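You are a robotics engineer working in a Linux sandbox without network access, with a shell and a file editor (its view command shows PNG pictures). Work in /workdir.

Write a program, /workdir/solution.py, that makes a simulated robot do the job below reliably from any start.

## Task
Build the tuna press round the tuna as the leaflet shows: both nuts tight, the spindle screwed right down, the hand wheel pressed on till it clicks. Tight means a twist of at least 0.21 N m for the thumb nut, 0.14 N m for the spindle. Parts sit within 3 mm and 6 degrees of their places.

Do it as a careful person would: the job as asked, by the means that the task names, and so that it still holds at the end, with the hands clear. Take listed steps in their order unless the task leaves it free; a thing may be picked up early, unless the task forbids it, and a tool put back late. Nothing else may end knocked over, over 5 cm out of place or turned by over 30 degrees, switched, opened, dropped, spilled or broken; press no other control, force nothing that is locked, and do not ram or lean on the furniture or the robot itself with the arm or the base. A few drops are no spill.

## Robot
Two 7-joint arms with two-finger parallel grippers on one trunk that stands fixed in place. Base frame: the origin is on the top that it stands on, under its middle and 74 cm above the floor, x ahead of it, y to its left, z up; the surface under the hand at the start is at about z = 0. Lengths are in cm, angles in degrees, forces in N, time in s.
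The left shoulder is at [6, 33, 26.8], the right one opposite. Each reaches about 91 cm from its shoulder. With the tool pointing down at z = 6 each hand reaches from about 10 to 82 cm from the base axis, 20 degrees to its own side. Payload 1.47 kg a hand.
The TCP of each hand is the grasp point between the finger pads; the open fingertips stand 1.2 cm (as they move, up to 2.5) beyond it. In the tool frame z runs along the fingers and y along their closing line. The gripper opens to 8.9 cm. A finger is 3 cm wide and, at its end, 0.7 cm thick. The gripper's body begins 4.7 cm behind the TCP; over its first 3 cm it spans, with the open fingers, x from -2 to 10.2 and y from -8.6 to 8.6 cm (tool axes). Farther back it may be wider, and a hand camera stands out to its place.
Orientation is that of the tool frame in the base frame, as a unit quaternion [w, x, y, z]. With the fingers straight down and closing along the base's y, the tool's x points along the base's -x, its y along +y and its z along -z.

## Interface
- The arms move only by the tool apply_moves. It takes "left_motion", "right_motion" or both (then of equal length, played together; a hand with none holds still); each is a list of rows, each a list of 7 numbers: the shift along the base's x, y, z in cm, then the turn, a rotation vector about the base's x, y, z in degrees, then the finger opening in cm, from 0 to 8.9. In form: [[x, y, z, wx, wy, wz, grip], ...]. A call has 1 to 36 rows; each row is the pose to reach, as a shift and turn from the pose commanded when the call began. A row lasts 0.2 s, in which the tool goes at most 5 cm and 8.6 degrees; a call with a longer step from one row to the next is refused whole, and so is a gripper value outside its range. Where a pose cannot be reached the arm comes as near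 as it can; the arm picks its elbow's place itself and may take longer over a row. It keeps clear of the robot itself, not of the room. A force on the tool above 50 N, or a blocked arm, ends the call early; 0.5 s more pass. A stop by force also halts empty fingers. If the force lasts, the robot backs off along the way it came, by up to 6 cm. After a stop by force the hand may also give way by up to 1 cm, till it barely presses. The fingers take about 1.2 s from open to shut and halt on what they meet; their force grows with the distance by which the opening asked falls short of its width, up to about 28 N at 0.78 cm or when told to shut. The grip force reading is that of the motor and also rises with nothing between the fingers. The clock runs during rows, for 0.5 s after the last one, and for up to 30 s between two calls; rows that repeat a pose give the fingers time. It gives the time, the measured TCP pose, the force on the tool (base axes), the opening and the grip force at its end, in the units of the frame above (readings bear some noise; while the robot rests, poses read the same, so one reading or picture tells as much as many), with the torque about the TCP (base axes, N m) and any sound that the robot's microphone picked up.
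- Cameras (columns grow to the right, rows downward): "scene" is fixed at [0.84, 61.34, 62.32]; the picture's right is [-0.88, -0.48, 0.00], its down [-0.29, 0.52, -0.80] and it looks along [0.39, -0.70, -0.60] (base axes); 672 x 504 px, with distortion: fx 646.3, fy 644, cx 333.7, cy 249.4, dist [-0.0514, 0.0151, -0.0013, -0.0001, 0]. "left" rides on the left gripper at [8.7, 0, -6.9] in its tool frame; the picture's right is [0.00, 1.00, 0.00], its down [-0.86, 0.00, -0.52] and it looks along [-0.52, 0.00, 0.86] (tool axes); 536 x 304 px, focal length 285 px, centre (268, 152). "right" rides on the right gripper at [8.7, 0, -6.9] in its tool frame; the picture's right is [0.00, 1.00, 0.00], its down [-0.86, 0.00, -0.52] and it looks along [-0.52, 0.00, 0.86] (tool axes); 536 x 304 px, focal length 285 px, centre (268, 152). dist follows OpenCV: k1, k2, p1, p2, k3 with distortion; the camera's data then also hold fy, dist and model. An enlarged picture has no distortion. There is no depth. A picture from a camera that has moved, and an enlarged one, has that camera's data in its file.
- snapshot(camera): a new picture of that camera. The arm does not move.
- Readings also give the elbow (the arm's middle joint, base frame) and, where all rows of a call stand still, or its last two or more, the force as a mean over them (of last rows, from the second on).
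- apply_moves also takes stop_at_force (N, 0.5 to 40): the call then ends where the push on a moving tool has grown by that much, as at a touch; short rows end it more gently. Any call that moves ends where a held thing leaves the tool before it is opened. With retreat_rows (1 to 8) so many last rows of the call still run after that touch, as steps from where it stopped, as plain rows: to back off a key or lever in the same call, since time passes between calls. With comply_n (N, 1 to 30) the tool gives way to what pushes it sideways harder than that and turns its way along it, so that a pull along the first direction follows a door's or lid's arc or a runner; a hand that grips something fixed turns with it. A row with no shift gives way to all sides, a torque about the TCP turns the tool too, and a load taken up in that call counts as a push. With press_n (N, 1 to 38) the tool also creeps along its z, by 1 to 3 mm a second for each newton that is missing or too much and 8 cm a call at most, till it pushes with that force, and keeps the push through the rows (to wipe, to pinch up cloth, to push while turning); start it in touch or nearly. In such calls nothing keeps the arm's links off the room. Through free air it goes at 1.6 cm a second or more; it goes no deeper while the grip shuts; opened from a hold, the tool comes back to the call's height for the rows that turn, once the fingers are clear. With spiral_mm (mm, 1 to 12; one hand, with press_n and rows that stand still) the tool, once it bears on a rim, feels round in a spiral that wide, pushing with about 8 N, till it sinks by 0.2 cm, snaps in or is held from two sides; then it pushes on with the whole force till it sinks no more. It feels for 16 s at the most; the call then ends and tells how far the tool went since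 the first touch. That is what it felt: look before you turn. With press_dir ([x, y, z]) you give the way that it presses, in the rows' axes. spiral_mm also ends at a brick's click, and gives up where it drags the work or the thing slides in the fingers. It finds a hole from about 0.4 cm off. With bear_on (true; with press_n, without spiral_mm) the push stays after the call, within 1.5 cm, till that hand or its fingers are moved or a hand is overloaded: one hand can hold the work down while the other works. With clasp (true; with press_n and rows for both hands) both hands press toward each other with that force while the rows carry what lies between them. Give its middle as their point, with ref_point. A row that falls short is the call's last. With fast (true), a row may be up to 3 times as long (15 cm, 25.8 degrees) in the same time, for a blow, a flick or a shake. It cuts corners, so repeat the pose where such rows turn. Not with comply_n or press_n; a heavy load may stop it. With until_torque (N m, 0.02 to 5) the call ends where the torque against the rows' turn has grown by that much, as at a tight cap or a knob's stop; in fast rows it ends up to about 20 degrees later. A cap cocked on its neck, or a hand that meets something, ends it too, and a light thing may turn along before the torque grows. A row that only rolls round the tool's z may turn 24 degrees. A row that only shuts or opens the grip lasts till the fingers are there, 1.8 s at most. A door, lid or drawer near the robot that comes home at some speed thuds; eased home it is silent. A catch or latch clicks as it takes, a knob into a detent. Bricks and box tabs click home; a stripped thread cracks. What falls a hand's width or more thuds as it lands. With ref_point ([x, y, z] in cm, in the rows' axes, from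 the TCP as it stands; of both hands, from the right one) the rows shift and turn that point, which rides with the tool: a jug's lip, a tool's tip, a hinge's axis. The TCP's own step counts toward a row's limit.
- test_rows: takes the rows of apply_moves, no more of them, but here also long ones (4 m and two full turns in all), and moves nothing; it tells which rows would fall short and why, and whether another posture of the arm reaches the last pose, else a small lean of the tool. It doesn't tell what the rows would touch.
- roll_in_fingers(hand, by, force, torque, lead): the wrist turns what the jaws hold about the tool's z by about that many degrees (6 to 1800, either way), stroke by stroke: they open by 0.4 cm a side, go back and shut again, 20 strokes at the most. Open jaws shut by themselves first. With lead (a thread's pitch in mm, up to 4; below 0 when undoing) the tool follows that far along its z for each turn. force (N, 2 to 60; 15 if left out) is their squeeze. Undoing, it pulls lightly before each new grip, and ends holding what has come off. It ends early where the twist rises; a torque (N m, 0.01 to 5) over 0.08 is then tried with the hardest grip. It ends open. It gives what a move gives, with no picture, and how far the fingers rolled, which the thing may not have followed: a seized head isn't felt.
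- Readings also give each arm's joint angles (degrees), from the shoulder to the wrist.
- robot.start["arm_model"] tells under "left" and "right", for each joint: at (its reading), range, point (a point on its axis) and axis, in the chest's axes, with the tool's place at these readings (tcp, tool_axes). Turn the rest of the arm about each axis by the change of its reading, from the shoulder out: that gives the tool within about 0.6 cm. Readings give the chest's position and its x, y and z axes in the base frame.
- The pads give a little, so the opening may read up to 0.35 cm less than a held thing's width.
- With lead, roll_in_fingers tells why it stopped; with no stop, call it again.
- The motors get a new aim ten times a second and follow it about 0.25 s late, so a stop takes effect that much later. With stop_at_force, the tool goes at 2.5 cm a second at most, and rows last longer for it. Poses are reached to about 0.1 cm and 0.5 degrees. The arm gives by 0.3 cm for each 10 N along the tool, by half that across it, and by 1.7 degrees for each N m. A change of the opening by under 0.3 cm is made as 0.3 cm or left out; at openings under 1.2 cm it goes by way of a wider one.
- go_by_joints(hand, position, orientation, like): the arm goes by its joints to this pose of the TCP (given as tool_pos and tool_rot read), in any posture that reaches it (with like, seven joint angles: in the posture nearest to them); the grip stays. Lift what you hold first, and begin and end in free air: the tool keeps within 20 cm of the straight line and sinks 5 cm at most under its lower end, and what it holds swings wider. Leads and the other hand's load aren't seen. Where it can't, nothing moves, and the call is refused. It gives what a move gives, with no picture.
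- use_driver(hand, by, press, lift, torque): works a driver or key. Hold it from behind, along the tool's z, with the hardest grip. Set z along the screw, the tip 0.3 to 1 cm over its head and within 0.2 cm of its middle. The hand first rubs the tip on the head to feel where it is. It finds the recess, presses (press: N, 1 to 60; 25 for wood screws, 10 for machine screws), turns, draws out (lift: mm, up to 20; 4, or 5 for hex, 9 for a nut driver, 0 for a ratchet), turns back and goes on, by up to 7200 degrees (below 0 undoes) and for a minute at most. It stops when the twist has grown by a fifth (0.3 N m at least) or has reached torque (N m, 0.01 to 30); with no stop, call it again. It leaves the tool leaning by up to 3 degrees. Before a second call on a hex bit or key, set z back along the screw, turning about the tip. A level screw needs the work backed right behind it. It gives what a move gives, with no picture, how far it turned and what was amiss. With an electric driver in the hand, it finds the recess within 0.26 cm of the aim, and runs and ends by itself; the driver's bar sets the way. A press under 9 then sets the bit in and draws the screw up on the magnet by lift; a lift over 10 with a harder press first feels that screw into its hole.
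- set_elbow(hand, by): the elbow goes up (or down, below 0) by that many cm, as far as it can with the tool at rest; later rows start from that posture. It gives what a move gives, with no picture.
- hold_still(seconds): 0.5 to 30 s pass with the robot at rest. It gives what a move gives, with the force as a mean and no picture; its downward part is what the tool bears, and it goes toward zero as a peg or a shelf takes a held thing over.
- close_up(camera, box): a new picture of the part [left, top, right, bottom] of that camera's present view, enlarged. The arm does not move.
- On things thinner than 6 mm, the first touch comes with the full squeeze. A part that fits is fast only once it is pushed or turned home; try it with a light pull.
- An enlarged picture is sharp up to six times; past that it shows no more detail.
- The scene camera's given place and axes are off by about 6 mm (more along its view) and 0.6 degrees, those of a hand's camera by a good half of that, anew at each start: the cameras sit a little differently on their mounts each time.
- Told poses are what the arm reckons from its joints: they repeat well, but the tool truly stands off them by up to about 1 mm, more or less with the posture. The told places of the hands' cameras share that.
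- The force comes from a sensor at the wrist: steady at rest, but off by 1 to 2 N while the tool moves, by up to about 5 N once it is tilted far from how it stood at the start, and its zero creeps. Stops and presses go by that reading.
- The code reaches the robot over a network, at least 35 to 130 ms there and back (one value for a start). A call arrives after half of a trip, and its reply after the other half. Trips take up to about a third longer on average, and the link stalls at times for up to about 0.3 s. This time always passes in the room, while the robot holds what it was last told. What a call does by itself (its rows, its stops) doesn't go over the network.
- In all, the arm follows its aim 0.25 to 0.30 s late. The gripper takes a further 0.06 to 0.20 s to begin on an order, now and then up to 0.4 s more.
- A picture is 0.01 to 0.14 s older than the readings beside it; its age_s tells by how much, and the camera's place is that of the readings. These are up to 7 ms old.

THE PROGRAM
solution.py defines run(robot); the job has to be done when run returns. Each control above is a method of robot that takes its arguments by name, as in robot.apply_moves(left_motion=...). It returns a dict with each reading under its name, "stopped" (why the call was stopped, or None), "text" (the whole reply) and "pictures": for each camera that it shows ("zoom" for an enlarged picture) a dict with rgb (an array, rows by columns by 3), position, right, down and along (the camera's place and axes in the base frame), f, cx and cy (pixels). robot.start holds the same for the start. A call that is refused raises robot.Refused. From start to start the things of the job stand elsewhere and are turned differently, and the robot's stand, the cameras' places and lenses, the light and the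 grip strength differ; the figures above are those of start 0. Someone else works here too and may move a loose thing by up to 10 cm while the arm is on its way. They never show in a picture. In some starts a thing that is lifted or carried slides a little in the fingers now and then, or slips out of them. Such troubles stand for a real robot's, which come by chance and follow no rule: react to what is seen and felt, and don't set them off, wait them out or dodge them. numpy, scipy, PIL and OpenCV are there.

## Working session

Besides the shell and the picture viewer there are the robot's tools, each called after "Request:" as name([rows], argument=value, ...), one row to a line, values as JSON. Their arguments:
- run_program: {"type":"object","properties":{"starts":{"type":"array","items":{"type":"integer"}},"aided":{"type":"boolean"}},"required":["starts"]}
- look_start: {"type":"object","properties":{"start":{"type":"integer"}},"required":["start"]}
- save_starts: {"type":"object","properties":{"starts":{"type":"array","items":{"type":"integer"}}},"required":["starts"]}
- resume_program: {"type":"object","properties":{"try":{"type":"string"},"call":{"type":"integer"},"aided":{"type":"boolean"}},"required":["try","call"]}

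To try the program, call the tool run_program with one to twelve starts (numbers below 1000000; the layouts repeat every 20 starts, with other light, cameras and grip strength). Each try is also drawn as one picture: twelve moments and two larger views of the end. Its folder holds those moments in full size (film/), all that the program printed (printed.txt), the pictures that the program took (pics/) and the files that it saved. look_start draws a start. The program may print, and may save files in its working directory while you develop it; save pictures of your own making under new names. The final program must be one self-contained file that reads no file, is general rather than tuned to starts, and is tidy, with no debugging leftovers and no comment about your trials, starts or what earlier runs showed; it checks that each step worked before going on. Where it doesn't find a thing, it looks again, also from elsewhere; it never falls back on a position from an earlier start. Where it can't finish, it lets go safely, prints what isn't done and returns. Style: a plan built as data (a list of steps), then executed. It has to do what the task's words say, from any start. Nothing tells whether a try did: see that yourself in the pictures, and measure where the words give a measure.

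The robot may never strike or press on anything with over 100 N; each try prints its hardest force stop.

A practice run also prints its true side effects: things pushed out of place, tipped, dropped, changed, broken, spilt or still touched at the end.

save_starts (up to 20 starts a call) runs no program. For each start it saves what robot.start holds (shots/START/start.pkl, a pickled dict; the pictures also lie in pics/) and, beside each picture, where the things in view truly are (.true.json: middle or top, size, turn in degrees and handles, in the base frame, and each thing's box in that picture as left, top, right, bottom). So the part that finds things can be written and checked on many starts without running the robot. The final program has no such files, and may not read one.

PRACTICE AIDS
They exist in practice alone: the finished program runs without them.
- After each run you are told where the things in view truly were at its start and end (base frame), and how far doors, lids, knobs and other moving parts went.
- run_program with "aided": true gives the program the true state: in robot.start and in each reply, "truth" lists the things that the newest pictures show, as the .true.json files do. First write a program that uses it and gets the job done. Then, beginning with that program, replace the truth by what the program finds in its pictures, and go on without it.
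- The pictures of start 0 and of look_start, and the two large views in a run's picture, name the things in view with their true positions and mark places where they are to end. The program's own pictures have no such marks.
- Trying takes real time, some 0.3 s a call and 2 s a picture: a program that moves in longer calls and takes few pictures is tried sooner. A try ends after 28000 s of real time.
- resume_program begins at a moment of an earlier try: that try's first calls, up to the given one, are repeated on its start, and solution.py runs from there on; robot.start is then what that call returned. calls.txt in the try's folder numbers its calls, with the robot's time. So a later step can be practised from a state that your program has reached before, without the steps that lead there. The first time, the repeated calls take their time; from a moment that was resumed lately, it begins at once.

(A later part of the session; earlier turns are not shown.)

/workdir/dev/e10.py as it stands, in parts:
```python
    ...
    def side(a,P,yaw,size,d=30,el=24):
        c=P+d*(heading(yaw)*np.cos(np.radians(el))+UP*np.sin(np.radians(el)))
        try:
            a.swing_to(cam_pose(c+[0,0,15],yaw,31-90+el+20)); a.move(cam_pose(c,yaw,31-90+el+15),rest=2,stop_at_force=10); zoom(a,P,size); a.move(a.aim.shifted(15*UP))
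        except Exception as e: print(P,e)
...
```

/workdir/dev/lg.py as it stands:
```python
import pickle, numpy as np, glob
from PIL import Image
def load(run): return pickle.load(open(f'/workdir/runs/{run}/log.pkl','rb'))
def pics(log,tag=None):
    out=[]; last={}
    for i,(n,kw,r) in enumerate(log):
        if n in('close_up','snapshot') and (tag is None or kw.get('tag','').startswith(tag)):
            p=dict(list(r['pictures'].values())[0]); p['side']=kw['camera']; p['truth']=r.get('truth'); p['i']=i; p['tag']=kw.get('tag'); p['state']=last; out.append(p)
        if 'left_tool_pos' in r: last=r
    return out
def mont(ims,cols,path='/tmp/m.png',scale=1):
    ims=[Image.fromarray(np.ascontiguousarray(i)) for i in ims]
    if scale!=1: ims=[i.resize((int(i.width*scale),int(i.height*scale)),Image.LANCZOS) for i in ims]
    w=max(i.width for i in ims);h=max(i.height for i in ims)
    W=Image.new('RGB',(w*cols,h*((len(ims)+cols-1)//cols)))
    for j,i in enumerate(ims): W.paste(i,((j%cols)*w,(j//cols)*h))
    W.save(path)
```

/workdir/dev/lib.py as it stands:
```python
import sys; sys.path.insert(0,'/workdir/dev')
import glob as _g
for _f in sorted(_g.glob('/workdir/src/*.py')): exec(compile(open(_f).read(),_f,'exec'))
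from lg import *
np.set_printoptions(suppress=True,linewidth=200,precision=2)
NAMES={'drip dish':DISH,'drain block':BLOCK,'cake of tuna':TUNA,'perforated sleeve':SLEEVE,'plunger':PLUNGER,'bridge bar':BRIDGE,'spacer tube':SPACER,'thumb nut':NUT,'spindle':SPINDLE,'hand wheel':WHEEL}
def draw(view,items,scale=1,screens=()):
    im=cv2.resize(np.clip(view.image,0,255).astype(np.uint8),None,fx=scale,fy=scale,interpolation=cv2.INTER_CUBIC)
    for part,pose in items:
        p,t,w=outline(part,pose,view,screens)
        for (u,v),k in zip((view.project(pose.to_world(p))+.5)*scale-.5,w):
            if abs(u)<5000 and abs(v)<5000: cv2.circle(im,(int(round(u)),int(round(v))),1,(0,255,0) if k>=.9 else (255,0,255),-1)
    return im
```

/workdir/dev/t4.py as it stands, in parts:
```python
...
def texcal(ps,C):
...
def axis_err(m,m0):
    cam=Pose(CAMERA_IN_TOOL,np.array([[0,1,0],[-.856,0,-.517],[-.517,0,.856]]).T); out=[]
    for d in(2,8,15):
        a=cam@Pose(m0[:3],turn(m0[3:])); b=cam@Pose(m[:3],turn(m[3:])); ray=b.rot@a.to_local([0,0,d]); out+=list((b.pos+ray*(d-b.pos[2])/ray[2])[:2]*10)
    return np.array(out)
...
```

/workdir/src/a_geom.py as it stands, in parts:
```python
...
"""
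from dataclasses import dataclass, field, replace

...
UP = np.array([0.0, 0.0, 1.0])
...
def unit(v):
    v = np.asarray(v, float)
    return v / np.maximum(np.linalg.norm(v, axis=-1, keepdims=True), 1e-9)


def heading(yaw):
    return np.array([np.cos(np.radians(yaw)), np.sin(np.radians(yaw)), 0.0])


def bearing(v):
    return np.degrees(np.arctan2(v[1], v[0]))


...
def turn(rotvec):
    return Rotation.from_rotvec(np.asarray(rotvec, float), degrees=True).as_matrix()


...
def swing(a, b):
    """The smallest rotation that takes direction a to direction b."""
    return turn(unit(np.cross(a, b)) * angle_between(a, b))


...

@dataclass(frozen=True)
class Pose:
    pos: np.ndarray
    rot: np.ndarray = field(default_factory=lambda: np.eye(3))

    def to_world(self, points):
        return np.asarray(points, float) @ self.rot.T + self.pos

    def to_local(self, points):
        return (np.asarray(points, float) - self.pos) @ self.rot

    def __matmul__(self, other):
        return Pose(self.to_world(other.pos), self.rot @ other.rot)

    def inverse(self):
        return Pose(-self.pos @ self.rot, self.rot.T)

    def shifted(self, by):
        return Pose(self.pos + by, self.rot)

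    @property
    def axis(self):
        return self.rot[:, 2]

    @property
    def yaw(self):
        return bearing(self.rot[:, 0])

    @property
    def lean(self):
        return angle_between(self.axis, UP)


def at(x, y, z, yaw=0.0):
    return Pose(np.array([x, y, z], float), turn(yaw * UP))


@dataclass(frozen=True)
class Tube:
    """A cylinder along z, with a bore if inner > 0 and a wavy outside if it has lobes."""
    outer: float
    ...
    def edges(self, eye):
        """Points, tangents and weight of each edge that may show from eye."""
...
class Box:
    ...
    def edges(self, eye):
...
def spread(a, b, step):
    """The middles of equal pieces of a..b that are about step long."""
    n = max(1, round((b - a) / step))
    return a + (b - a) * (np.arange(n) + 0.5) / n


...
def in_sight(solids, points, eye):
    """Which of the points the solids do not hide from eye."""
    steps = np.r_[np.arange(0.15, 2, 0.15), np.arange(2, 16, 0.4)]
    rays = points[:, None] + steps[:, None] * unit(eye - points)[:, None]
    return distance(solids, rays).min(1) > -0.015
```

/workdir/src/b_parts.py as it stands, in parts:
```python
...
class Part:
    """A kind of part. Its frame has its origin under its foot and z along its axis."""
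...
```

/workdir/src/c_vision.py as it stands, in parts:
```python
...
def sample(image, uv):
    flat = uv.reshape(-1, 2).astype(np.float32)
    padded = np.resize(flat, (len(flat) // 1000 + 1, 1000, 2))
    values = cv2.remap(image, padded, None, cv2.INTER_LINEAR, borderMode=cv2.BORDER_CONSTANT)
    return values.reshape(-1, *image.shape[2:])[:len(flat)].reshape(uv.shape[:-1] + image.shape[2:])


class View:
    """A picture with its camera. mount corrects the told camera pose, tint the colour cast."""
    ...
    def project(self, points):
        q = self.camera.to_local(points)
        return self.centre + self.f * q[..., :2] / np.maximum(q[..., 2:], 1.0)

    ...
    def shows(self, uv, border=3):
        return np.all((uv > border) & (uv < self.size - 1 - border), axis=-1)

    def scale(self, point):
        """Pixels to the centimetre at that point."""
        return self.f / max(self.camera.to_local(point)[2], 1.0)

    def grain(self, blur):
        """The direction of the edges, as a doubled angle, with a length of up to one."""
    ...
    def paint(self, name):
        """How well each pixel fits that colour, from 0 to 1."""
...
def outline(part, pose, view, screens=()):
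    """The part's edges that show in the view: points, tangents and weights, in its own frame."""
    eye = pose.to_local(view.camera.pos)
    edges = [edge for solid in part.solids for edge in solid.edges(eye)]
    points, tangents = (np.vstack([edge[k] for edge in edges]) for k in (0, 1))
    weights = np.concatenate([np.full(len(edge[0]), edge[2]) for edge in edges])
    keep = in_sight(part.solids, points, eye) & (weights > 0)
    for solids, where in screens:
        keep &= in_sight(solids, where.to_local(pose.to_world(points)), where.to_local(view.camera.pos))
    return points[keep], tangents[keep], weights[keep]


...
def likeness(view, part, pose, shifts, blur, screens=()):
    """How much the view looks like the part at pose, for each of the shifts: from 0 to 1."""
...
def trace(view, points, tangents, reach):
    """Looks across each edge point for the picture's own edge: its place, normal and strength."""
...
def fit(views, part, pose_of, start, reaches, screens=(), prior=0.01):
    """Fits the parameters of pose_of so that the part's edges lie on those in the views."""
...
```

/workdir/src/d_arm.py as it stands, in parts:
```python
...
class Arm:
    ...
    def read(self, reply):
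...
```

```bash
cd /workdir/dev && python3 - <<'E'
from lib import *
l=load('013_start12'); ps=pics(l,'calib')
ims=[ps[2]['rgb'],ps[4]['rgb']]
fs=sorted(glob.glob('/workdir/runs/011_start5/pics/*right.png')+glob.glob('/workdir/runs/009_start5/pics/*right.png'))
print(len(fs))
ims+=[np.array(Image.open(f).convert('RGB')) for f in (fs[1],fs[-1])]
for s in (10,14,15,17,19):
    ims+=[p['rgb'] for p in pics(load(f'013_start{s}'),'spindle')[:1]]
mont(ims,3,scale=1.0)
E
```

```text
1Traceback (most recent call last):
  File "<stdin>", line 6, in <module>
IndexError: list index out of range
```

View /tmp/m.png

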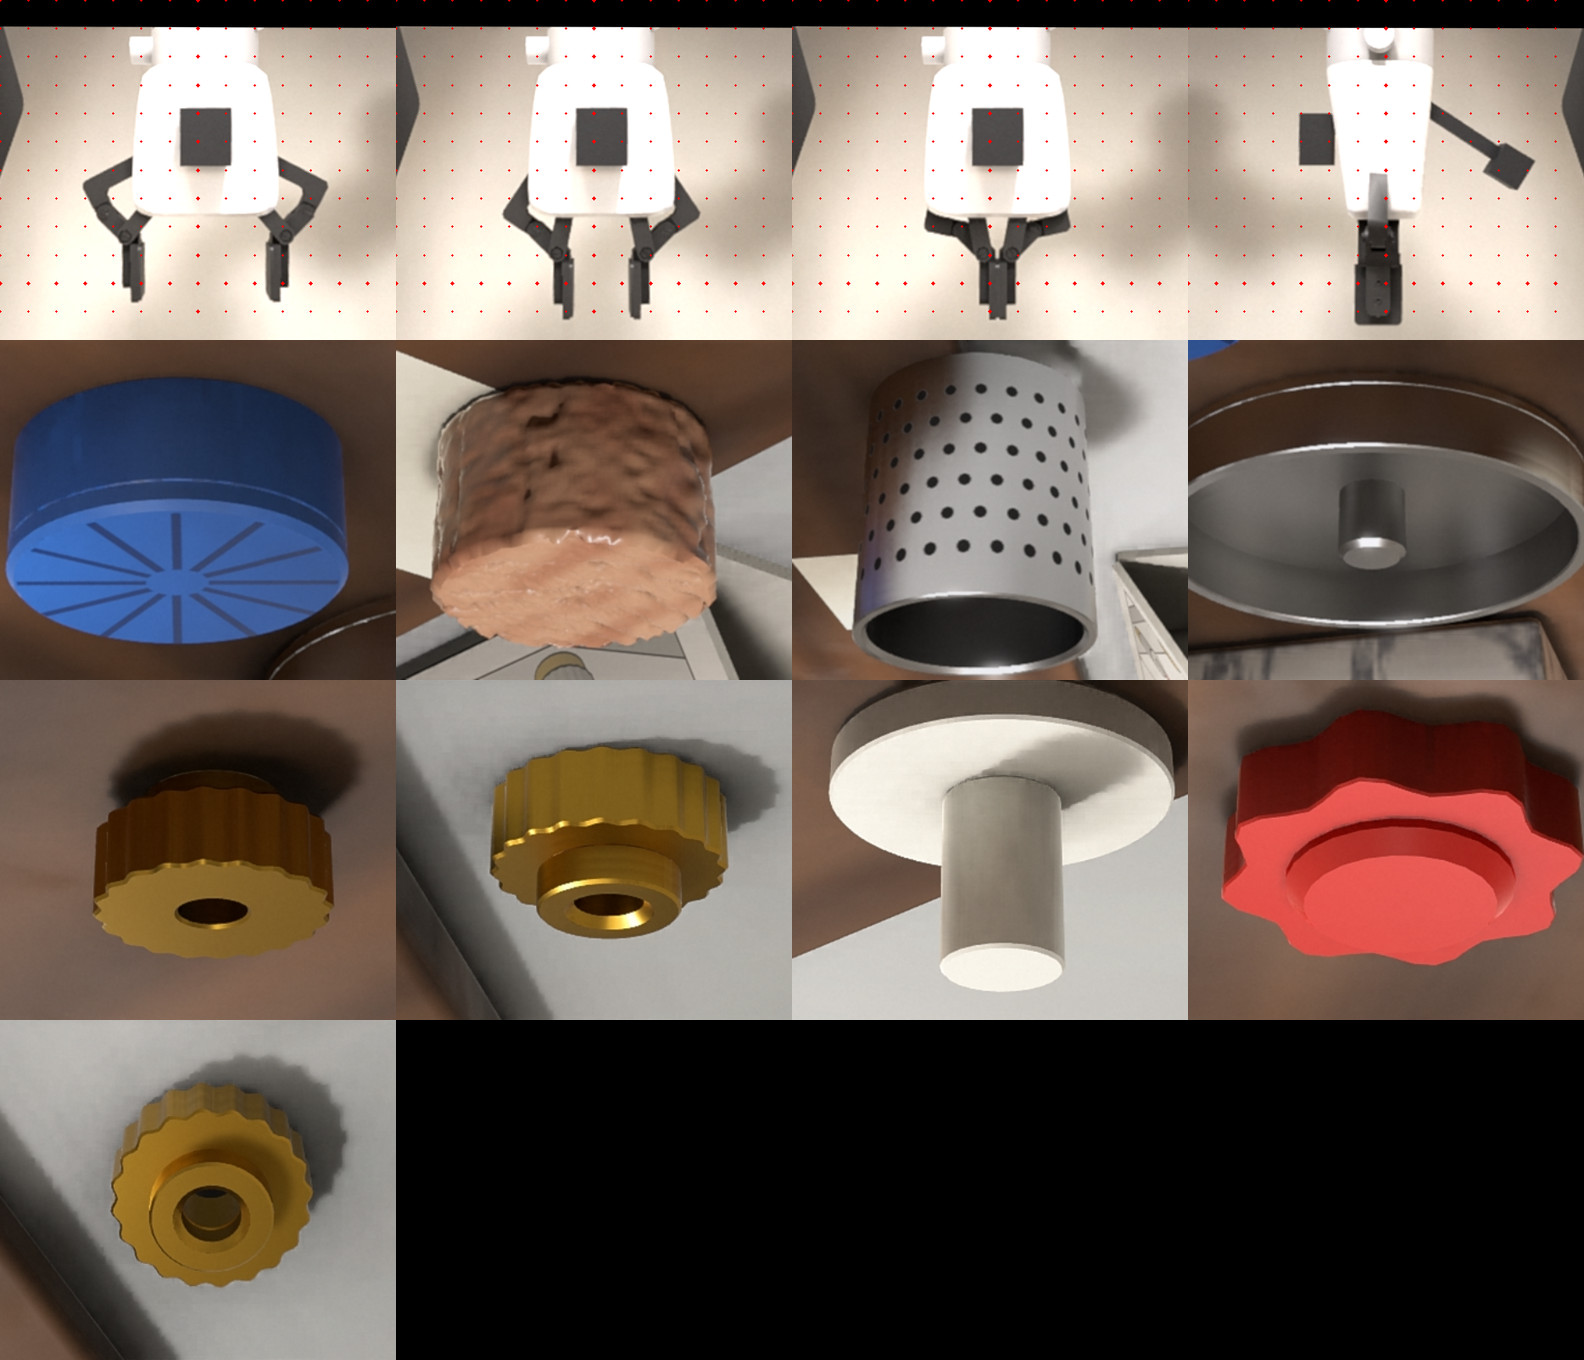

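```bash
cd /workdir/dev && rm /tmp/m.png; python3 - <<'E'
from lib import *
l=load('013_start12'); ps=pics(l,'calib')
ims=[ps[2]['rgb'],ps[4]['rgb']]
fs=sorted(glob.glob('/workdir/runs/007_start5/pics/*left.png'))
ims+=[np.array(Image.open(fs[-1]).convert('RGB'))]
for s in (10,14,15,17,19,11):
    ims+=[p['rgb'] for p in pics(load(f'013_start{s}'),'spindle')[:1]]
mont(ims,3,scale=.9)
E
```

```text
(no output)
```

View /tmp/m.png

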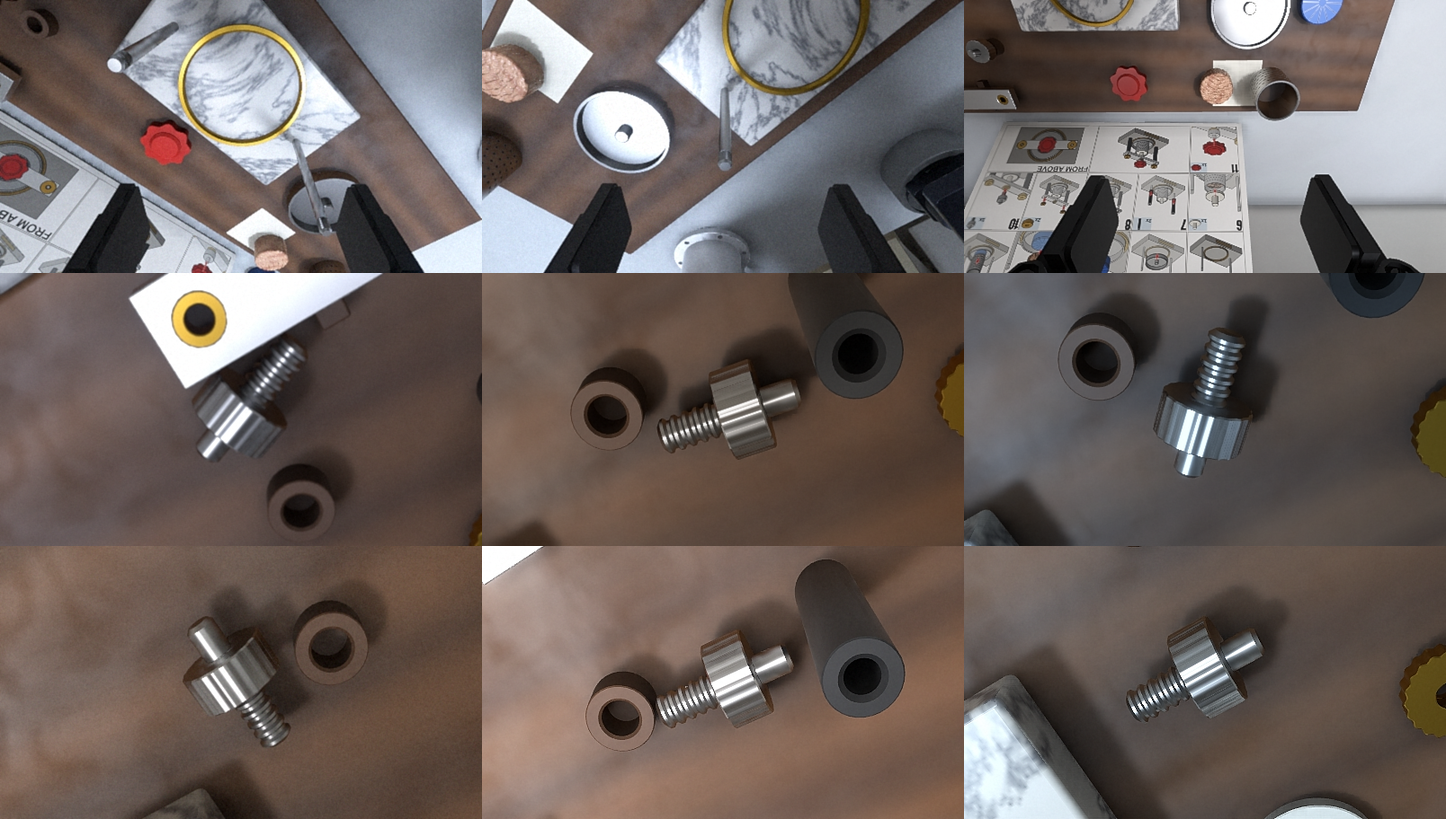

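```bash
cd /workdir
cat > dev/prof.py <<'E'
from lib import *
def rims(items,part,reach=.12):
    """items: (view,pose,screens). per-edge radial and axial corrections"""
    acc={}
    for v,pose,scr in items:
        eye=pose.to_local(v.camera.pos)
        for si,s in enumerate(part.solids):
            for ei,(p,t,w) in enumerate(s.edges(eye)):
                k=in_sight(part.solids,p,eye)
                for so,wh in scr: k&=in_sight(so,wh.to_local(pose.to_world(p)),wh.to_local(v.camera.pos))
                p,t=p[k],t[k]
                if len(p)<2: continue
                P=pose.to_world(p); sc=v.scale(P.mean(0)); uv,n,st=trace(v,P,t@pose.rot.T,max(2,reach*sc))
                if isinstance(s,Tube):
                    out=unit((p-[s.x,s.y,0])*[1,1,0]); key=(si,'side',round(s.outer,2)) if abs(t[0,2])>.9 else (si,round(np.hypot(*(p[0,:2]-[s.x,s.y])),2) if not s.lobes else 'lob',round(p[0,2],2))
                else:
                    out=np.cross(t,UP); out*=np.sign((out*p).sum(1))[:,None]; key=(si,'alongx' if abs(t[0,0])>.9 else 'alongy',round(p[0,2],2))
                u0=v.project(P); J=np.c_[((v.project(pose.to_world(p+.01*out))-u0)*n).sum(1),((v.project(pose.to_world(p+.01*UP))-u0)*n).sum(1)]*100/sc
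                acc.setdefault(key,[]).append(np.c_[J,((uv-u0)*n).sum(1)/sc,st])
    for key,a in acc.items():
        a=np.vstack(a); g=a[a[:,3]>.3]
        if len(g)<10: print('  ',key,'weak',len(a)); continue
        r=least_squares(lambda x:np.r_[g[:,:2]@x-g[:,2],x*.05],[0,0],loss='cauchy',f_scale=.02)
        print('  ',key,'dr,dz',r.x.round(3).tolist(),'n',len(a),'strong',round(len(g)/len(a),2),'mad',round(np.median(abs(r.fun)),3))
E
cat > dev/t5.py <<'E'
from prof import *
M=pickle.load(open('mounts.pkl','rb'))
PRESS=Part('press',(Tube(5.9,4.2,4.7,inner=5.35),Box((-6.5,-10.5,1.2),(6.5,10.5,4.2)),Tube(.4,4.2,15.8,y=8),Tube(.4,4.2,15.8,y=-8)),'metal')
items=[]
for s in range(10,20):
    l=load(f'013_start{s}'); C=[t['centre'] for t in l[0][2]['truth'] if 'plinth' in t['name']][0][:2]
    for side in('left','right'):
        vs=[View(p,M[s,side]) for p in pics(l,'calib') if p['side']==side]
        po=lambda x:at(x[0],x[1],0,x[2]*10)
        x=fit(vs,PRESS,po,[*C,0],(.3,.15,.1)); print(s,side[0],(x-[*C,0])*10,end=' | ' if side=='left' else '\n')
        items+=[(v,po(x),()) for v in vs]
rims(items,PRESS,.15)
v,p,_=items[2]; v2,p2,_=items[5]
mont([draw(v,[(PRESS,p)],2)[:500,150:950],draw(v2,[(PRESS,p2)],2)[:500,150:950]],2)
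E
cd dev; time python3 t5.py
```

```text
10 l [-0.89  0.41 -0.18] | 10 r [1.11 0.82 0.2 ]
11 l [-0.11 -0.15 -0.07] | 11 r [ 0.33 -0.2   0.03]
12 l [ 0.42  0.07 -0.02] | 12 r [-0.28  0.31 -0.07]
13 l [-0.08 -0.68 -0.06] | 13 r [-0.44  0.96  0.21]
14 l [ 0.02  0.54 -0.11] | 14 r [-0.52  0.31  0.  ]
15 l [ 0.49 -0.76 -0.02] | 15 r [-0.75  0.28  0.07]
16 l [0.14 0.29 0.01] | 16 r [-0.15 -1.41 -0.11]
17 l [0.45 0.36 0.01] | 17 r [-0.24  0.35  0.06]
18 l [ 0.18  0.54 -0.01] | 18 r [-0.68 -1.03 -0.06]
19 l [-0.17  0.42  0.01] | 19 r [0.26 0.22 0.16]
   (0, np.float64(5.9), np.float64(4.2)) dr,dz [-0.027, -0.011] n 3974 strong 0.95 mad 0.028
   (0, np.float64(5.35), np.float64(4.2)) dr,dz [-0.025, 0.048] n 9256 strong 0.95 mad 0.017
   (0, np.float64(5.9), np.float64(4.7)) dr,dz [-0.017, 0.059] n 12452 strong 0.92 mad 0.022
   (0, np.float64(5.35), np.float64(4.7)) dr,dz [-0.04, -0.064] n 12607 strong 0.87 mad 0.055
   (1, 'alongy', np.float64(1.2)) dr,dz [-0.015, 1.586] n 1241 strong 0.68 mad 0.015
   (1, 'alongy', np.float64(4.2)) dr,dz [-0.019, -0.162] n 12414 strong 0.85 mad 0.017
   (1, 'alongx', np.float64(4.2)) dr,dz [-0.042, -0.119] n 7445 strong 0.76 mad 0.023
   (2, np.float64(0.4), np.float64(4.2)) dr,dz [-0.021, 0.013] n 1628 strong 0.93 mad 0.02
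   (2, np.float64(0.4), np.float64(15.8)) dr,dz [-0.085, -0.01] n 2880 strong 0.76 mad 0.032
   (2, 'side', 0.4) dr,dz [-0.012, 0.0] n 6480 strong 0.83 mad 0.024
   (3, np.float64(0.4), np.float64(4.2)) dr,dz [-0.008, 0.023] n 1632 strong 0.92 mad 0.023
   (3, np.float64(0.4), np.float64(15.8)) dr,dz [-0.019, -0.095] n 2880 strong 0.76 mad 0.038
   (3, 'side', 0.4) dr,dz [-0.013, 0.0] n 6480 strong 0.81 mad 0.027
   (0, 'side', 5.9) dr,dz [-0.027, 0.0] n 288 strong 0.98 mad 0.024
   (1, 'alongx', np.float64(1.2)) dr,dz [0.004, 0.479] n 1320 strong 0.97 mad 0.021
real	0m8.053s
user	0m7.712s
sys	0m0.622s
```

```bash
cd /workdir && python3 - <<'E'
s=open('src/a_geom.py').read()
a=s.index('@dataclass(frozen=True)\nclass Tube'); b=s.index('@dataclass(frozen=True)\nclass Box')
s=s[:a]+'''@dataclass(frozen=True)
class Tube:
    """A cylinder along z. It may have a bore, chamfers at its top and a wavy outside."""
    outer: float
    z0: float
    z1: float
    inner: float = 0.0
    bevel: float = 0.0
    flare: float = 0.0
    x: float = 0.0
    y: float = 0.0
    lobes: int = 0
    wave: float = 0.0
    weight: float = 1.0

    def distance(self, p):
        r, z = np.hypot(p[..., 0] - self.x, p[..., 1] - self.y), p[..., 2]
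        across = r - self.outer + 2 * self.wave + np.maximum(z - self.z1 + self.bevel, 0) * (self.bevel > 0) * (z < self.z1)
        if self.inner:
            across = np.maximum(across, self.inner - r + np.clip(z - self.z1 + self.flare, 0, self.flare))
        along = np.maximum(self.z0 - z, z - self.z1)
        outside = np.hypot(np.maximum(across, 0), np.maximum(along, 0))
        return outside + np.minimum(np.maximum(across, along), 0)

    def rim(self, radius, z, wave=0.0):
        a = np.linspace(0, 2 * np.pi, int(np.clip(20 * radius, 16, 72)), endpoint=False)
        out = np.column_stack([np.cos(a), np.sin(a), 0 * a])
        r = radius - wave + wave * np.cos(self.lobes * a)
        slope = -wave * self.lobes * np.sin(self.lobes * a)
        tangent = unit(r[:, None] * np.column_stack([-out[:, 1], out[:, 0], 0 * a]) + slope[:, None] * out)
        return r[:, None] * out + [self.x, self.y, z], tangent

    def edges(self, eye):
        """Points, tangents and weight of each edge that may show from eye."""
        rims = {(self.outer, self.z0, self.wave), (self.outer, self.z1 - self.bevel, self.wave),
                (self.outer - self.bevel, self.z1, self.wave)}
        if self.inner:
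            rims |= {(self.inner, self.z0, 0), (self.inner, self.z1 - self.flare, 0), (self.inner + self.flare, self.z1, 0)}
        middle = (self.z0 + self.z1) / 2
        for radius, z, wave in sorted(rims):
            near = (z > self.z0) == (eye[2] > middle)
            yield *self.rim(radius, z, wave), self.weight * (1.0 if near else 0.3)
        toward = eye[:2] - [self.x, self.y]
        if np.hypot(*toward) > 1.5 * self.outer and not self.lobes:
            z = spread(self.z0, self.z1, max(0.25, (self.z1 - self.z0) / 20))
            for side in (-1, 1):
                a = bearing(toward) + side * np.degrees(np.arccos(self.outer / np.hypot(*toward)))
                foot = self.outer * heading(a) + [self.x, self.y, 0]
                yield foot + z[:, None] * UP, np.tile(UP, (len(z), 1)), self.weight * 0.5

    def skin(self, step):
        """Points on the surface, about step apart."""
        rings = [(r, z) for z in (self.z0, self.z1) for r in spread(self.inner, self.outer - self.wave, step)]
        rings += [(self.outer - self.wave, z) for z in spread(self.z0, self.z1, step)]
        angles = [np.linspace(0, 2 * np.pi, int(6 + 6 * r / step), endpoint=False) for r, _ in rings]
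        return np.vstack([np.column_stack([self.x + r * np.cos(a), self.y + r * np.sin(a), z + 0 * a])
                          for (r, z), a in zip(rings, angles)])


'''+s[b:]
s=s.replace("steps = np.r_[np.arange(0.15, 2, 0.15), np.arange(2, 16, 0.4)]","steps = 0.08 * 1.25 ** np.arange(24)")
open('src/a_geom.py','w').write(s)
E
cat > src/b_parts.py <<'E'


# ---------------------------------------------------------------------------- the parts

@dataclass(frozen=True)
class Part:
    """A kind of part. Its frame has its origin under its foot and z along its axis."""
    name: str
    solids: tuple
    paint: str

    @cached_property
    def height(self):
        return max(s.z1 for s in self.solids if isinstance(s, Tube))

    @cached_property
    def radius(self):
        return max(s.outer for s in self.solids if isinstance(s, Tube))

    @cached_property
    def middle(self):
        return self.height / 2 * UP

    @cached_property
    def skin(self):
        return np.vstack([solid.skin(min(self.radius / 3, 0.7)) for solid in self.solids])


DISH = Part("drip dish", (Tube(5.15, 0.2, 2.0, inner=4.9), Tube(4.9, 0, 0.4, weight=0.3), Tube(0.78, 0.4, 2.0, bevel=0.1)), "metal")
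BLOCK = Part("drain block", (Tube(2.63, 0, 2.1),), "blue")
TUNA = Part("tuna", (Tube(2.45, 0, 3.0),), "flesh")
SLEEVE = Part("sleeve", (Tube(3.05, 0, 6.4, inner=2.75),), "metal")
PLUNGER = Part("plunger", (Tube(2.63, 0, 0.6), Tube(0.9, 0.6, 3.35)), "white")
SPACER = Part("spacer", (Tube(1.0, 0, 9.3, inner=0.5),), "black")
BRIDGE = Part("bridge", (Box((-9.5, -1.6, 0), (9.5, 1.6, 1.2)), Tube(1.3, 1.2, 1.8, inner=0.7),
                         Tube(0.85, 1.2, 1.22, inner=0.45, x=8), Tube(0.85, 1.2, 1.22, inner=0.45, x=-8)), "metal")
NUT = Part("thumb nut", (Tube(1.46, 0.5, 1.5, inner=0.45), Tube(0.9, 0, 0.5, inner=0.45)), "brass")
SPINDLE = Part("spindle", (Tube(0.6, 0, 2.1), Tube(1.47, 2.1, 3.7), Tube(0.5, 3.7, 4.8)), "metal")
WHEEL = Part("hand wheel", (Tube(2.9, 0, 1.3, lobes=8, wave=0.22), Tube(1.8, 1.3, 1.7, bevel=0.3, weight=0.4)), "red")

# The fixed things, in the frame of the press: origin on the table under the ring's middle, y along the rods' line.
BOARD_TOP, PLINTH_TOP, ROD_TOP, ROD_OFFSET = 1.2, 4.2, 15.8, 8.0
BOARD = Box((-10, -40, 0), (20, 40, BOARD_TOP))
PLINTH = Box((-6.49, -10.47, BOARD_TOP), (6.49, 10.47, PLINTH_TOP - 0.14), weight=0.5)
RING = Part("brass ring", (Tube(5.88, PLINTH_TOP, 4.75, inner=5.32, flare=0.2),), "brass")
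RODS = tuple(Tube(0.39, PLINTH_TOP, ROD_TOP, bevel=0.09, y=y, weight=0.5) for y in (-ROD_OFFSET, ROD_OFFSET))
PRESS = Part("press", (*RING.solids, PLINTH, *RODS), "metal")
E
sed -i 's/^from dataclasses import dataclass, field, replace/from dataclasses import dataclass, field, replace\nfrom functools import cached_property/' src/a_geom.py
python3 - <<'E'
s=open('/workdir/src/c_vision.py').read()
s=s.replace('''    eye = pose.to_local(view.camera.pos)
    skin = np.vstack([solid.skin(part.radius / 3) for solid in part.solids])
    skin = skin[in_sight(part.solids, skin, eye) & (distance(part.solids, skin + 0.1 * pose.rot[2]) > 0.03)]
''','''    skin = part.skin[distance(part.solids, part.skin + 0.1 * pose.rot[2]) > 0.03]
    skin = skin[in_sight(part.solids, skin, pose.to_local(view.camera.pos))]
''')
s+='''

def grid(middle, reach, step):
    ticks = np.arange(-reach, reach + step / 2, step)
    return np.stack(np.meshgrid(middle[0] + ticks, middle[1] + ticks, [0.0]), -1).reshape(-1, 3)


def scan(view, part, rot, places, step):
    """The likeness of the part, turned by rot, with its middle at each of the places."""
    scores = np.zeros(len(places))
    uv = view.project(places + 0.4 * part.height * abs(rot[2, 2]) * UP)
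    size = int(part.radius * view.scale(places.mean(0)) / 2) * 4 + 1
    strong = np.linalg.norm(view.grain(1.5), axis=2)
    promise = sample(cv2.blur(view.paint(part.paint), (size, size)), uv) * sample(cv2.dilate(strong, np.ones((size, size))), uv)
    worth = np.flatnonzero((promise > 0.1) & view.shows(uv, size / 4))
    tiles = np.floor(places[worth, :2] / (50 * step)) @ [1, 1000]
    for tile in np.unique(tiles):
        chosen = worth[tiles == tile]
        middle = places[chosen].mean(0)
        scores[chosen] = likeness(view, part, Pose(middle - rot @ part.middle, rot), places[chosen] - middle, 0.6 * step)
    return scores
'''
open('/workdir/src/c_vision.py','w').write(s)
E
cat > dev/t6.py <<'E'
from lib import *
import time
M=pickle.load(open('mounts.pkl','rb'))
def tint_of(ps,m,C):
    v=View(ps[0],m); g=grid(C,3.5,.1)+4.2*UP; c=np.median(sample(v.smooth,v.project(g)),0); return c/c.mean()
def rests(part,C,pts):
    loc=pts-np.r_[C,0]; d=BOARD.distance(loc+.6*UP*[0,0,1]); dxy=np.maximum(np.maximum(-10-loc[:,0],loc[:,0]-20),abs(loc[:,1])-40)
    z=np.where(dxy<0,1.2,0)+(1.2 if part is BRIDGE else 0)
    up=pts+(z+part.height/2)[:,None]*UP
    for sp in {BRIDGE:[90],WHEEL:[0,15,30]}.get(part,[0]): yield turn(sp*UP),up
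    if part is SPINDLE:
        for y in range(0,360,20): yield swing(UP,heading(y)),(pts+(z+part.radius)[:,None]*UP)[(abs(loc[:,1]+17)<13)&(abs(loc[:,0]-9)<13)]
    if part is SLEEVE:
        for th in(16,22): yield swing(UP,heading(0)*np.sin(np.radians(th))+UP*np.cos(np.radians(th))),(pts+(part.radius*np.sin(np.radians(th))+part.height/2*np.cos(np.radians(th)))*UP)[(loc[:,0]>20)&(loc[:,0]<24)]
import sys
out={}
for s in range(20):
    l=load(f'012_start{s}' if s<10 else f'013_start{s}'); T=l[0][2]['truth']; C=np.array([t['centre'] for t in T if 'plinth' in t['name']][0][:2])
    tint={sd:tint_of([p for p in pics(l,'calib') if p['side']==sd],M[s,sd],C) for sd in('left','right')}
    vs=[View(p,M[s,p['side']],tint[p['side']]) for p in pics(l,'survey')]
    pts=grid(C,56,.25); loc=pts-np.r_[C,0]
    pts=pts[(loc[:,0]>-20)&(loc[:,0]<np.where(abs(loc[:,1])>22,32,21))&((abs(loc[:,0])>6.5)|(abs(loc[:,1])>10.5))]
    t0=time.time()
    for name,part in NAMES.items():
        cand=[]
        for rot,pl in rests(part,C,pts):
            sc=np.max([scan(v,part,rot,pl,.25) for v in vs],0)
            k=np.argsort(-sc)[:300]; cand+=[(sc[i],pl[i],rot) for i in k]
        cand.sort(key=lambda c:-c[0]); tr=[np.array(t['centre']) for t in T if t['name']==name]
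        good=[max([c for c in cand if np.linalg.norm(c[1][:2]-t[:2])<.8],key=lambda c:c[0],default=(0,t,None)) for t in tr]
        bad=next((c for c in cand if min(np.linalg.norm(c[1][:2]-t[:2]) for t in tr)>2),(0,np.r_[C,0]))
        out.setdefault(name,[]).append((min(g[0] for g in good),bad[0],bad[1][:2]-C))
    print(s,round(time.time()-t0,1),end='; ')
print()
for n,a in out.items():
    print(n); print('  true',[int(100*x[0]) for x in a]); print('  fals',[int(100*x[1]) for x in a], [(i,x[2].round().tolist()) for i,x in enumerate(a) if x[1]>.8*x[0]][:6])
E
cd dev; time python3 t6.py
```

```text
0 13.7; 1 13.6; 2 13.5; 3 13.5; 4 12.8; 5 13.1; 6 13.1; 7 14.0; Traceback (most recent call last):
  File "/workdir/dev/t6.py", line 31, in <module>
    bad=next((c for c in cand if min(np.linalg.norm(c[1][:2]-t[:2]) for t in tr)>2),(0,np.r_[C,0]))
  File "/workdir/dev/t6.py", line 31, in <genexpr>
    bad=next((c for c in cand if min(np.linalg.norm(c[1][:2]-t[:2]) for t in tr)>2),(0,np.r_[C,0]))
                                 ~~~^^^^^^^^^^^^^^^^^^^^^^^^^^^^^^^^^^^^^^^^^^^^
ValueError: min() iterable argument is empty

real	1m52.933s
user	2m35.860s
sys	0m4.782s
```

```bash
cd /workdir/dev && cat >> lib.py <<'E'
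def all_truth(l):
    T=[]
    for _,_,r in l:
        for t in r.get('truth') or []:
            if not any(u['name']==t['name'] and np.linalg.norm(np.subtract(u['centre'],t['centre']))<1 for u in T): T.append(t)
    return T
E
sed -i "s/T=l\[0\]\[2\]\['truth'\]/T=all_truth(l)/; s/^for s in range(20):/for s in range(int(sys.argv[1]),20,2):/" t6.py
export OMP_NUM_THREADS=1 OPENBLAS_NUM_THREADS=1; (python3 t6.py 0 > /tmp/a.txt 2>&1 & python3 t6.py 1 > /tmp/b.txt 2>&1; wait); paste -d'\n' /tmp/a.txt /tmp/b.txt | awk '!s[$0]++' | cut -c1-220
```

```text
0 13.3; 2 12.8; 4 12.2; 6 12.4; 8 13.3; 10 13.3; 12 13.0; 14 13.3; 16 13.2; 18 12.6; 
1 12.8; 3 12.3; 5 12.4; 7 13.0; 9 12.8; 11 13.4; 13 12.6; 15 12.9; 17 13.6; 19 12.7; 
drip dish
  true [77, 76, 79, 73, 70, 81, 74, 73, 76, 71]
  true [79, 73, 76, 72, 74, 74, 77, 73, 80, 72]
  fals [23, 22, 27, 21, 22, 22, 31, 20, 25, 20] []
  fals [25, 21, 25, 22, 26, 23, 25, 21, 20, 26] []
drain block
  true [75, 78, 81, 66, 76, 82, 77, 79, 77, 79]
  true [80, 76, 78, 83, 75, 77, 82, 78, 79, 81]
  fals [6, 6, 9, 5, 13, 7, 16, 8, 10, 7] []
  fals [7, 6, 8, 9, 7, 13, 8, 7, 15, 7] []
cake of tuna
  true [58, 58, 62, 58, 54, 60, 47, 55, 60, 56]
  true [63, 58, 58, 63, 66, 58, 60, 66, 54, 67]
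  fals [11, 7, 8, 8, 10, 14, 12, 8, 16, 11] []
  fals [7, 17, 14, 15, 16, 13, 13, 16, 11, 23] []
perforated sleeve
  true [79, 65, 80, 64, 84, 73, 86, 71, 84, 76]
  true [61, 59, 73, 63, 80, 82, 69, 69, 83, 85]
  fals [32, 37, 33, 27, 34, 33, 40, 30, 31, 29] []
  fals [37, 44, 35, 39, 31, 35, 35, 31, 41, 29] []
plunger
  true [72, 80, 78, 68, 71, 69, 65, 73, 76, 69]
  true [72, 65, 71, 73, 76, 72, 72, 64, 65, 61]
  fals [22, 20, 20, 23, 18, 25, 19, 20, 20, 22] []
  fals [20, 19, 19, 18, 21, 19, 20, 20, 20, 20] []
bridge bar
  true [41, 40, 41, 43, 38, 39, 40, 43, 42, 41]
  true [41, 43, 39, 39, 41, 39, 42, 37, 42, 40]
  fals [35, 31, 35, 32, 32, 33, 33, 34, 35, 35] [(0, [16.0, -33.0]), (2, [17.0, -34.0]), (4, [17.0, -18.0]), (5, [17.0, -18.0]), (6, [16.0, -34.0]), (8, [16.0, -34.0])]
  fals [34, 34, 35, 34, 31, 32, 33, 33, 33, 31] [(0, [16.0, -34.0]), (2, [16.0, -33.0]), (3, [16.0, -33.0]), (5, [16.0, -34.0]), (7, [16.0, -18.0])]
spacer tube
  true [44, 58, 42, 51, 44, 53, 24, 48, 48, 43]
  true [39, 56, 46, 39, 29, 47, 38, 38, 55, 32]
  fals [27, 35, 23, 20, 22, 35, 27, 22, 29, 22] [(6, [8.0, -2.0])]
  fals [23, 25, 29, 26, 30, 24, 29, 27, 30, 20] [(4, [9.0, -17.0])]
thumb nut
  true [67, 56, 53, 62, 69, 58, 65, 63, 65, 65]
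  true [62, 58, 56, 60, 58, 58, 66, 66, 74, 63]
  fals [52, 52, 48, 37, 52, 32, 44, 51, 50, 44] [(1, [17.0, -26.0]), (2, [17.0, -26.0]), (7, [17.0, -26.0])]
  fals [49, 48, 51, 27, 24, 27, 38, 51, 49, 1] [(1, [17.0, -26.0]), (2, [17.0, -26.0])]
spindle
  true [24, 22, 22, 24, 79, 21, 30, 22, 22, 32]
  true [79, 27, 74, 21, 21, 18, 24, 26, 32, 24]
  fals [43, 42, 42, 43, 42, 41, 42, 45, 44, 43] [(0, [16.0, -34.0]), (1, [16.0, -34.0]), (2, [16.0, -18.0]), (3, [7.0, -6.0]), (5, [9.0, -30.0]), (6, [16.0, -34.0])]
  fals [43, 44, 41, 43, 46, 41, 43, 39, 43, 43] [(1, [8.0, -5.0]), (3, [16.0, -34.0]), (4, [16.0, -34.0]), (5, [16.0, -34.0]), (6, [16.0, -34.0]), (7, [16.0, -25.0])]
hand wheel
  true [45, 45, 54, 46, 53, 46, 37, 59, 48, 53]
  true [53, 49, 50, 27, 48, 44, 39, 49, 39, 31]
  fals [1, 3, 2, 3, 5, 1, 2, 3, 4, 2] []
  fals [4, 7, 3, 3, 8, 3, 4, 4, 3, 2] []
```

```bash
cd /workdir
cd dev && cat > t7.py <<'E'
from prof import *
import json
M=pickle.load(open('mounts.pkl','rb'))
def pic(n):
    j=json.load(open(f'/workdir/runs/005_start1/pics/{n:03d}_zoom.json')); j['rgb']=np.array(Image.open(f'/workdir/runs/005_start1/pics/{n:03d}_zoom.png').convert('RGB')); return j
v=View(pic(14),M[1,'left'])
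g=grid([45.3,-16.9],3.6,.015)+2.55*UP; n=int(np.sqrt(len(g))); im=sample(v.image,v.project(g)).reshape(n,n,3)
m=(im[...,0]>.75*np.median(im[n//2-30:n//2+30,n//2-30:n//2+30,0]))&(im[...,0]>1.8*im[...,1])
c=max(cv2.findContours(m.astype(np.uint8),cv2.RETR_EXTERNAL,cv2.CHAIN_APPROX_NONE)[0],key=len)[:,0]*.015-3.6
cc=c.mean(0); r=np.linalg.norm(c-cc,axis=1); a=np.arctan2(*(c-cc).T[::-1]); ph=np.angle(np.sum((r-r.mean())*np.exp(8j*a)))
t=np.abs(np.angle(np.exp(1j*(8*a-ph)))); print(cc,[round(float(np.median(r[(t>=k*np.pi/10)&(t<(k+1)*np.pi/10)])),2) for k in range(10)])
l=load('014_start14'); ps=pics(l,'side'); T=all_truth(l); ims=[]
for p,name,c in zip(ps,['drain block','cake of tuna','perforated sleeve','drip dish','thumb nut',None,'plunger','hand wheel'],range(8)):
    if name is None: continue
    part=NAMES[name]; v=View(p,M[14,p['side']]); t=[t for t in T if t['name']==name and t['centre'][2]>1][0]
    po=lambda x:at(x[0],x[1],1.2,x[2]*10)
    sp=max(range(0,45,5),key=lambda s:likeness(v,part,po([*t['centre'][:2],s/10]),np.zeros((1,3)),.1)[0])
    x=fit([v],part,po,[*t['centre'][:2],sp/10],(.3,.15,.1)); print(name,(x[:2]-t['centre'][:2])*10)
    ims.append(draw(v,[(part,po(x))],1.3)[:,90:610])
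mont(ims,4,scale=.85)
E
python3 t7.py
```

```text
[ 0.1  -0.03] [2.84, 2.8, 2.77, 2.73, 2.65, 2.58, 2.52, 2.48, 2.44, 2.41]
drain block [1.3 3.1]
cake of tuna [-0.13  0.05]
perforated sleeve [-0.    2.42]
drip dish [1.01 5.82]
thumb nut [-0.43  0.34]
plunger [-2.28  2.09]
hand wheel [-0.51  0.38]
```

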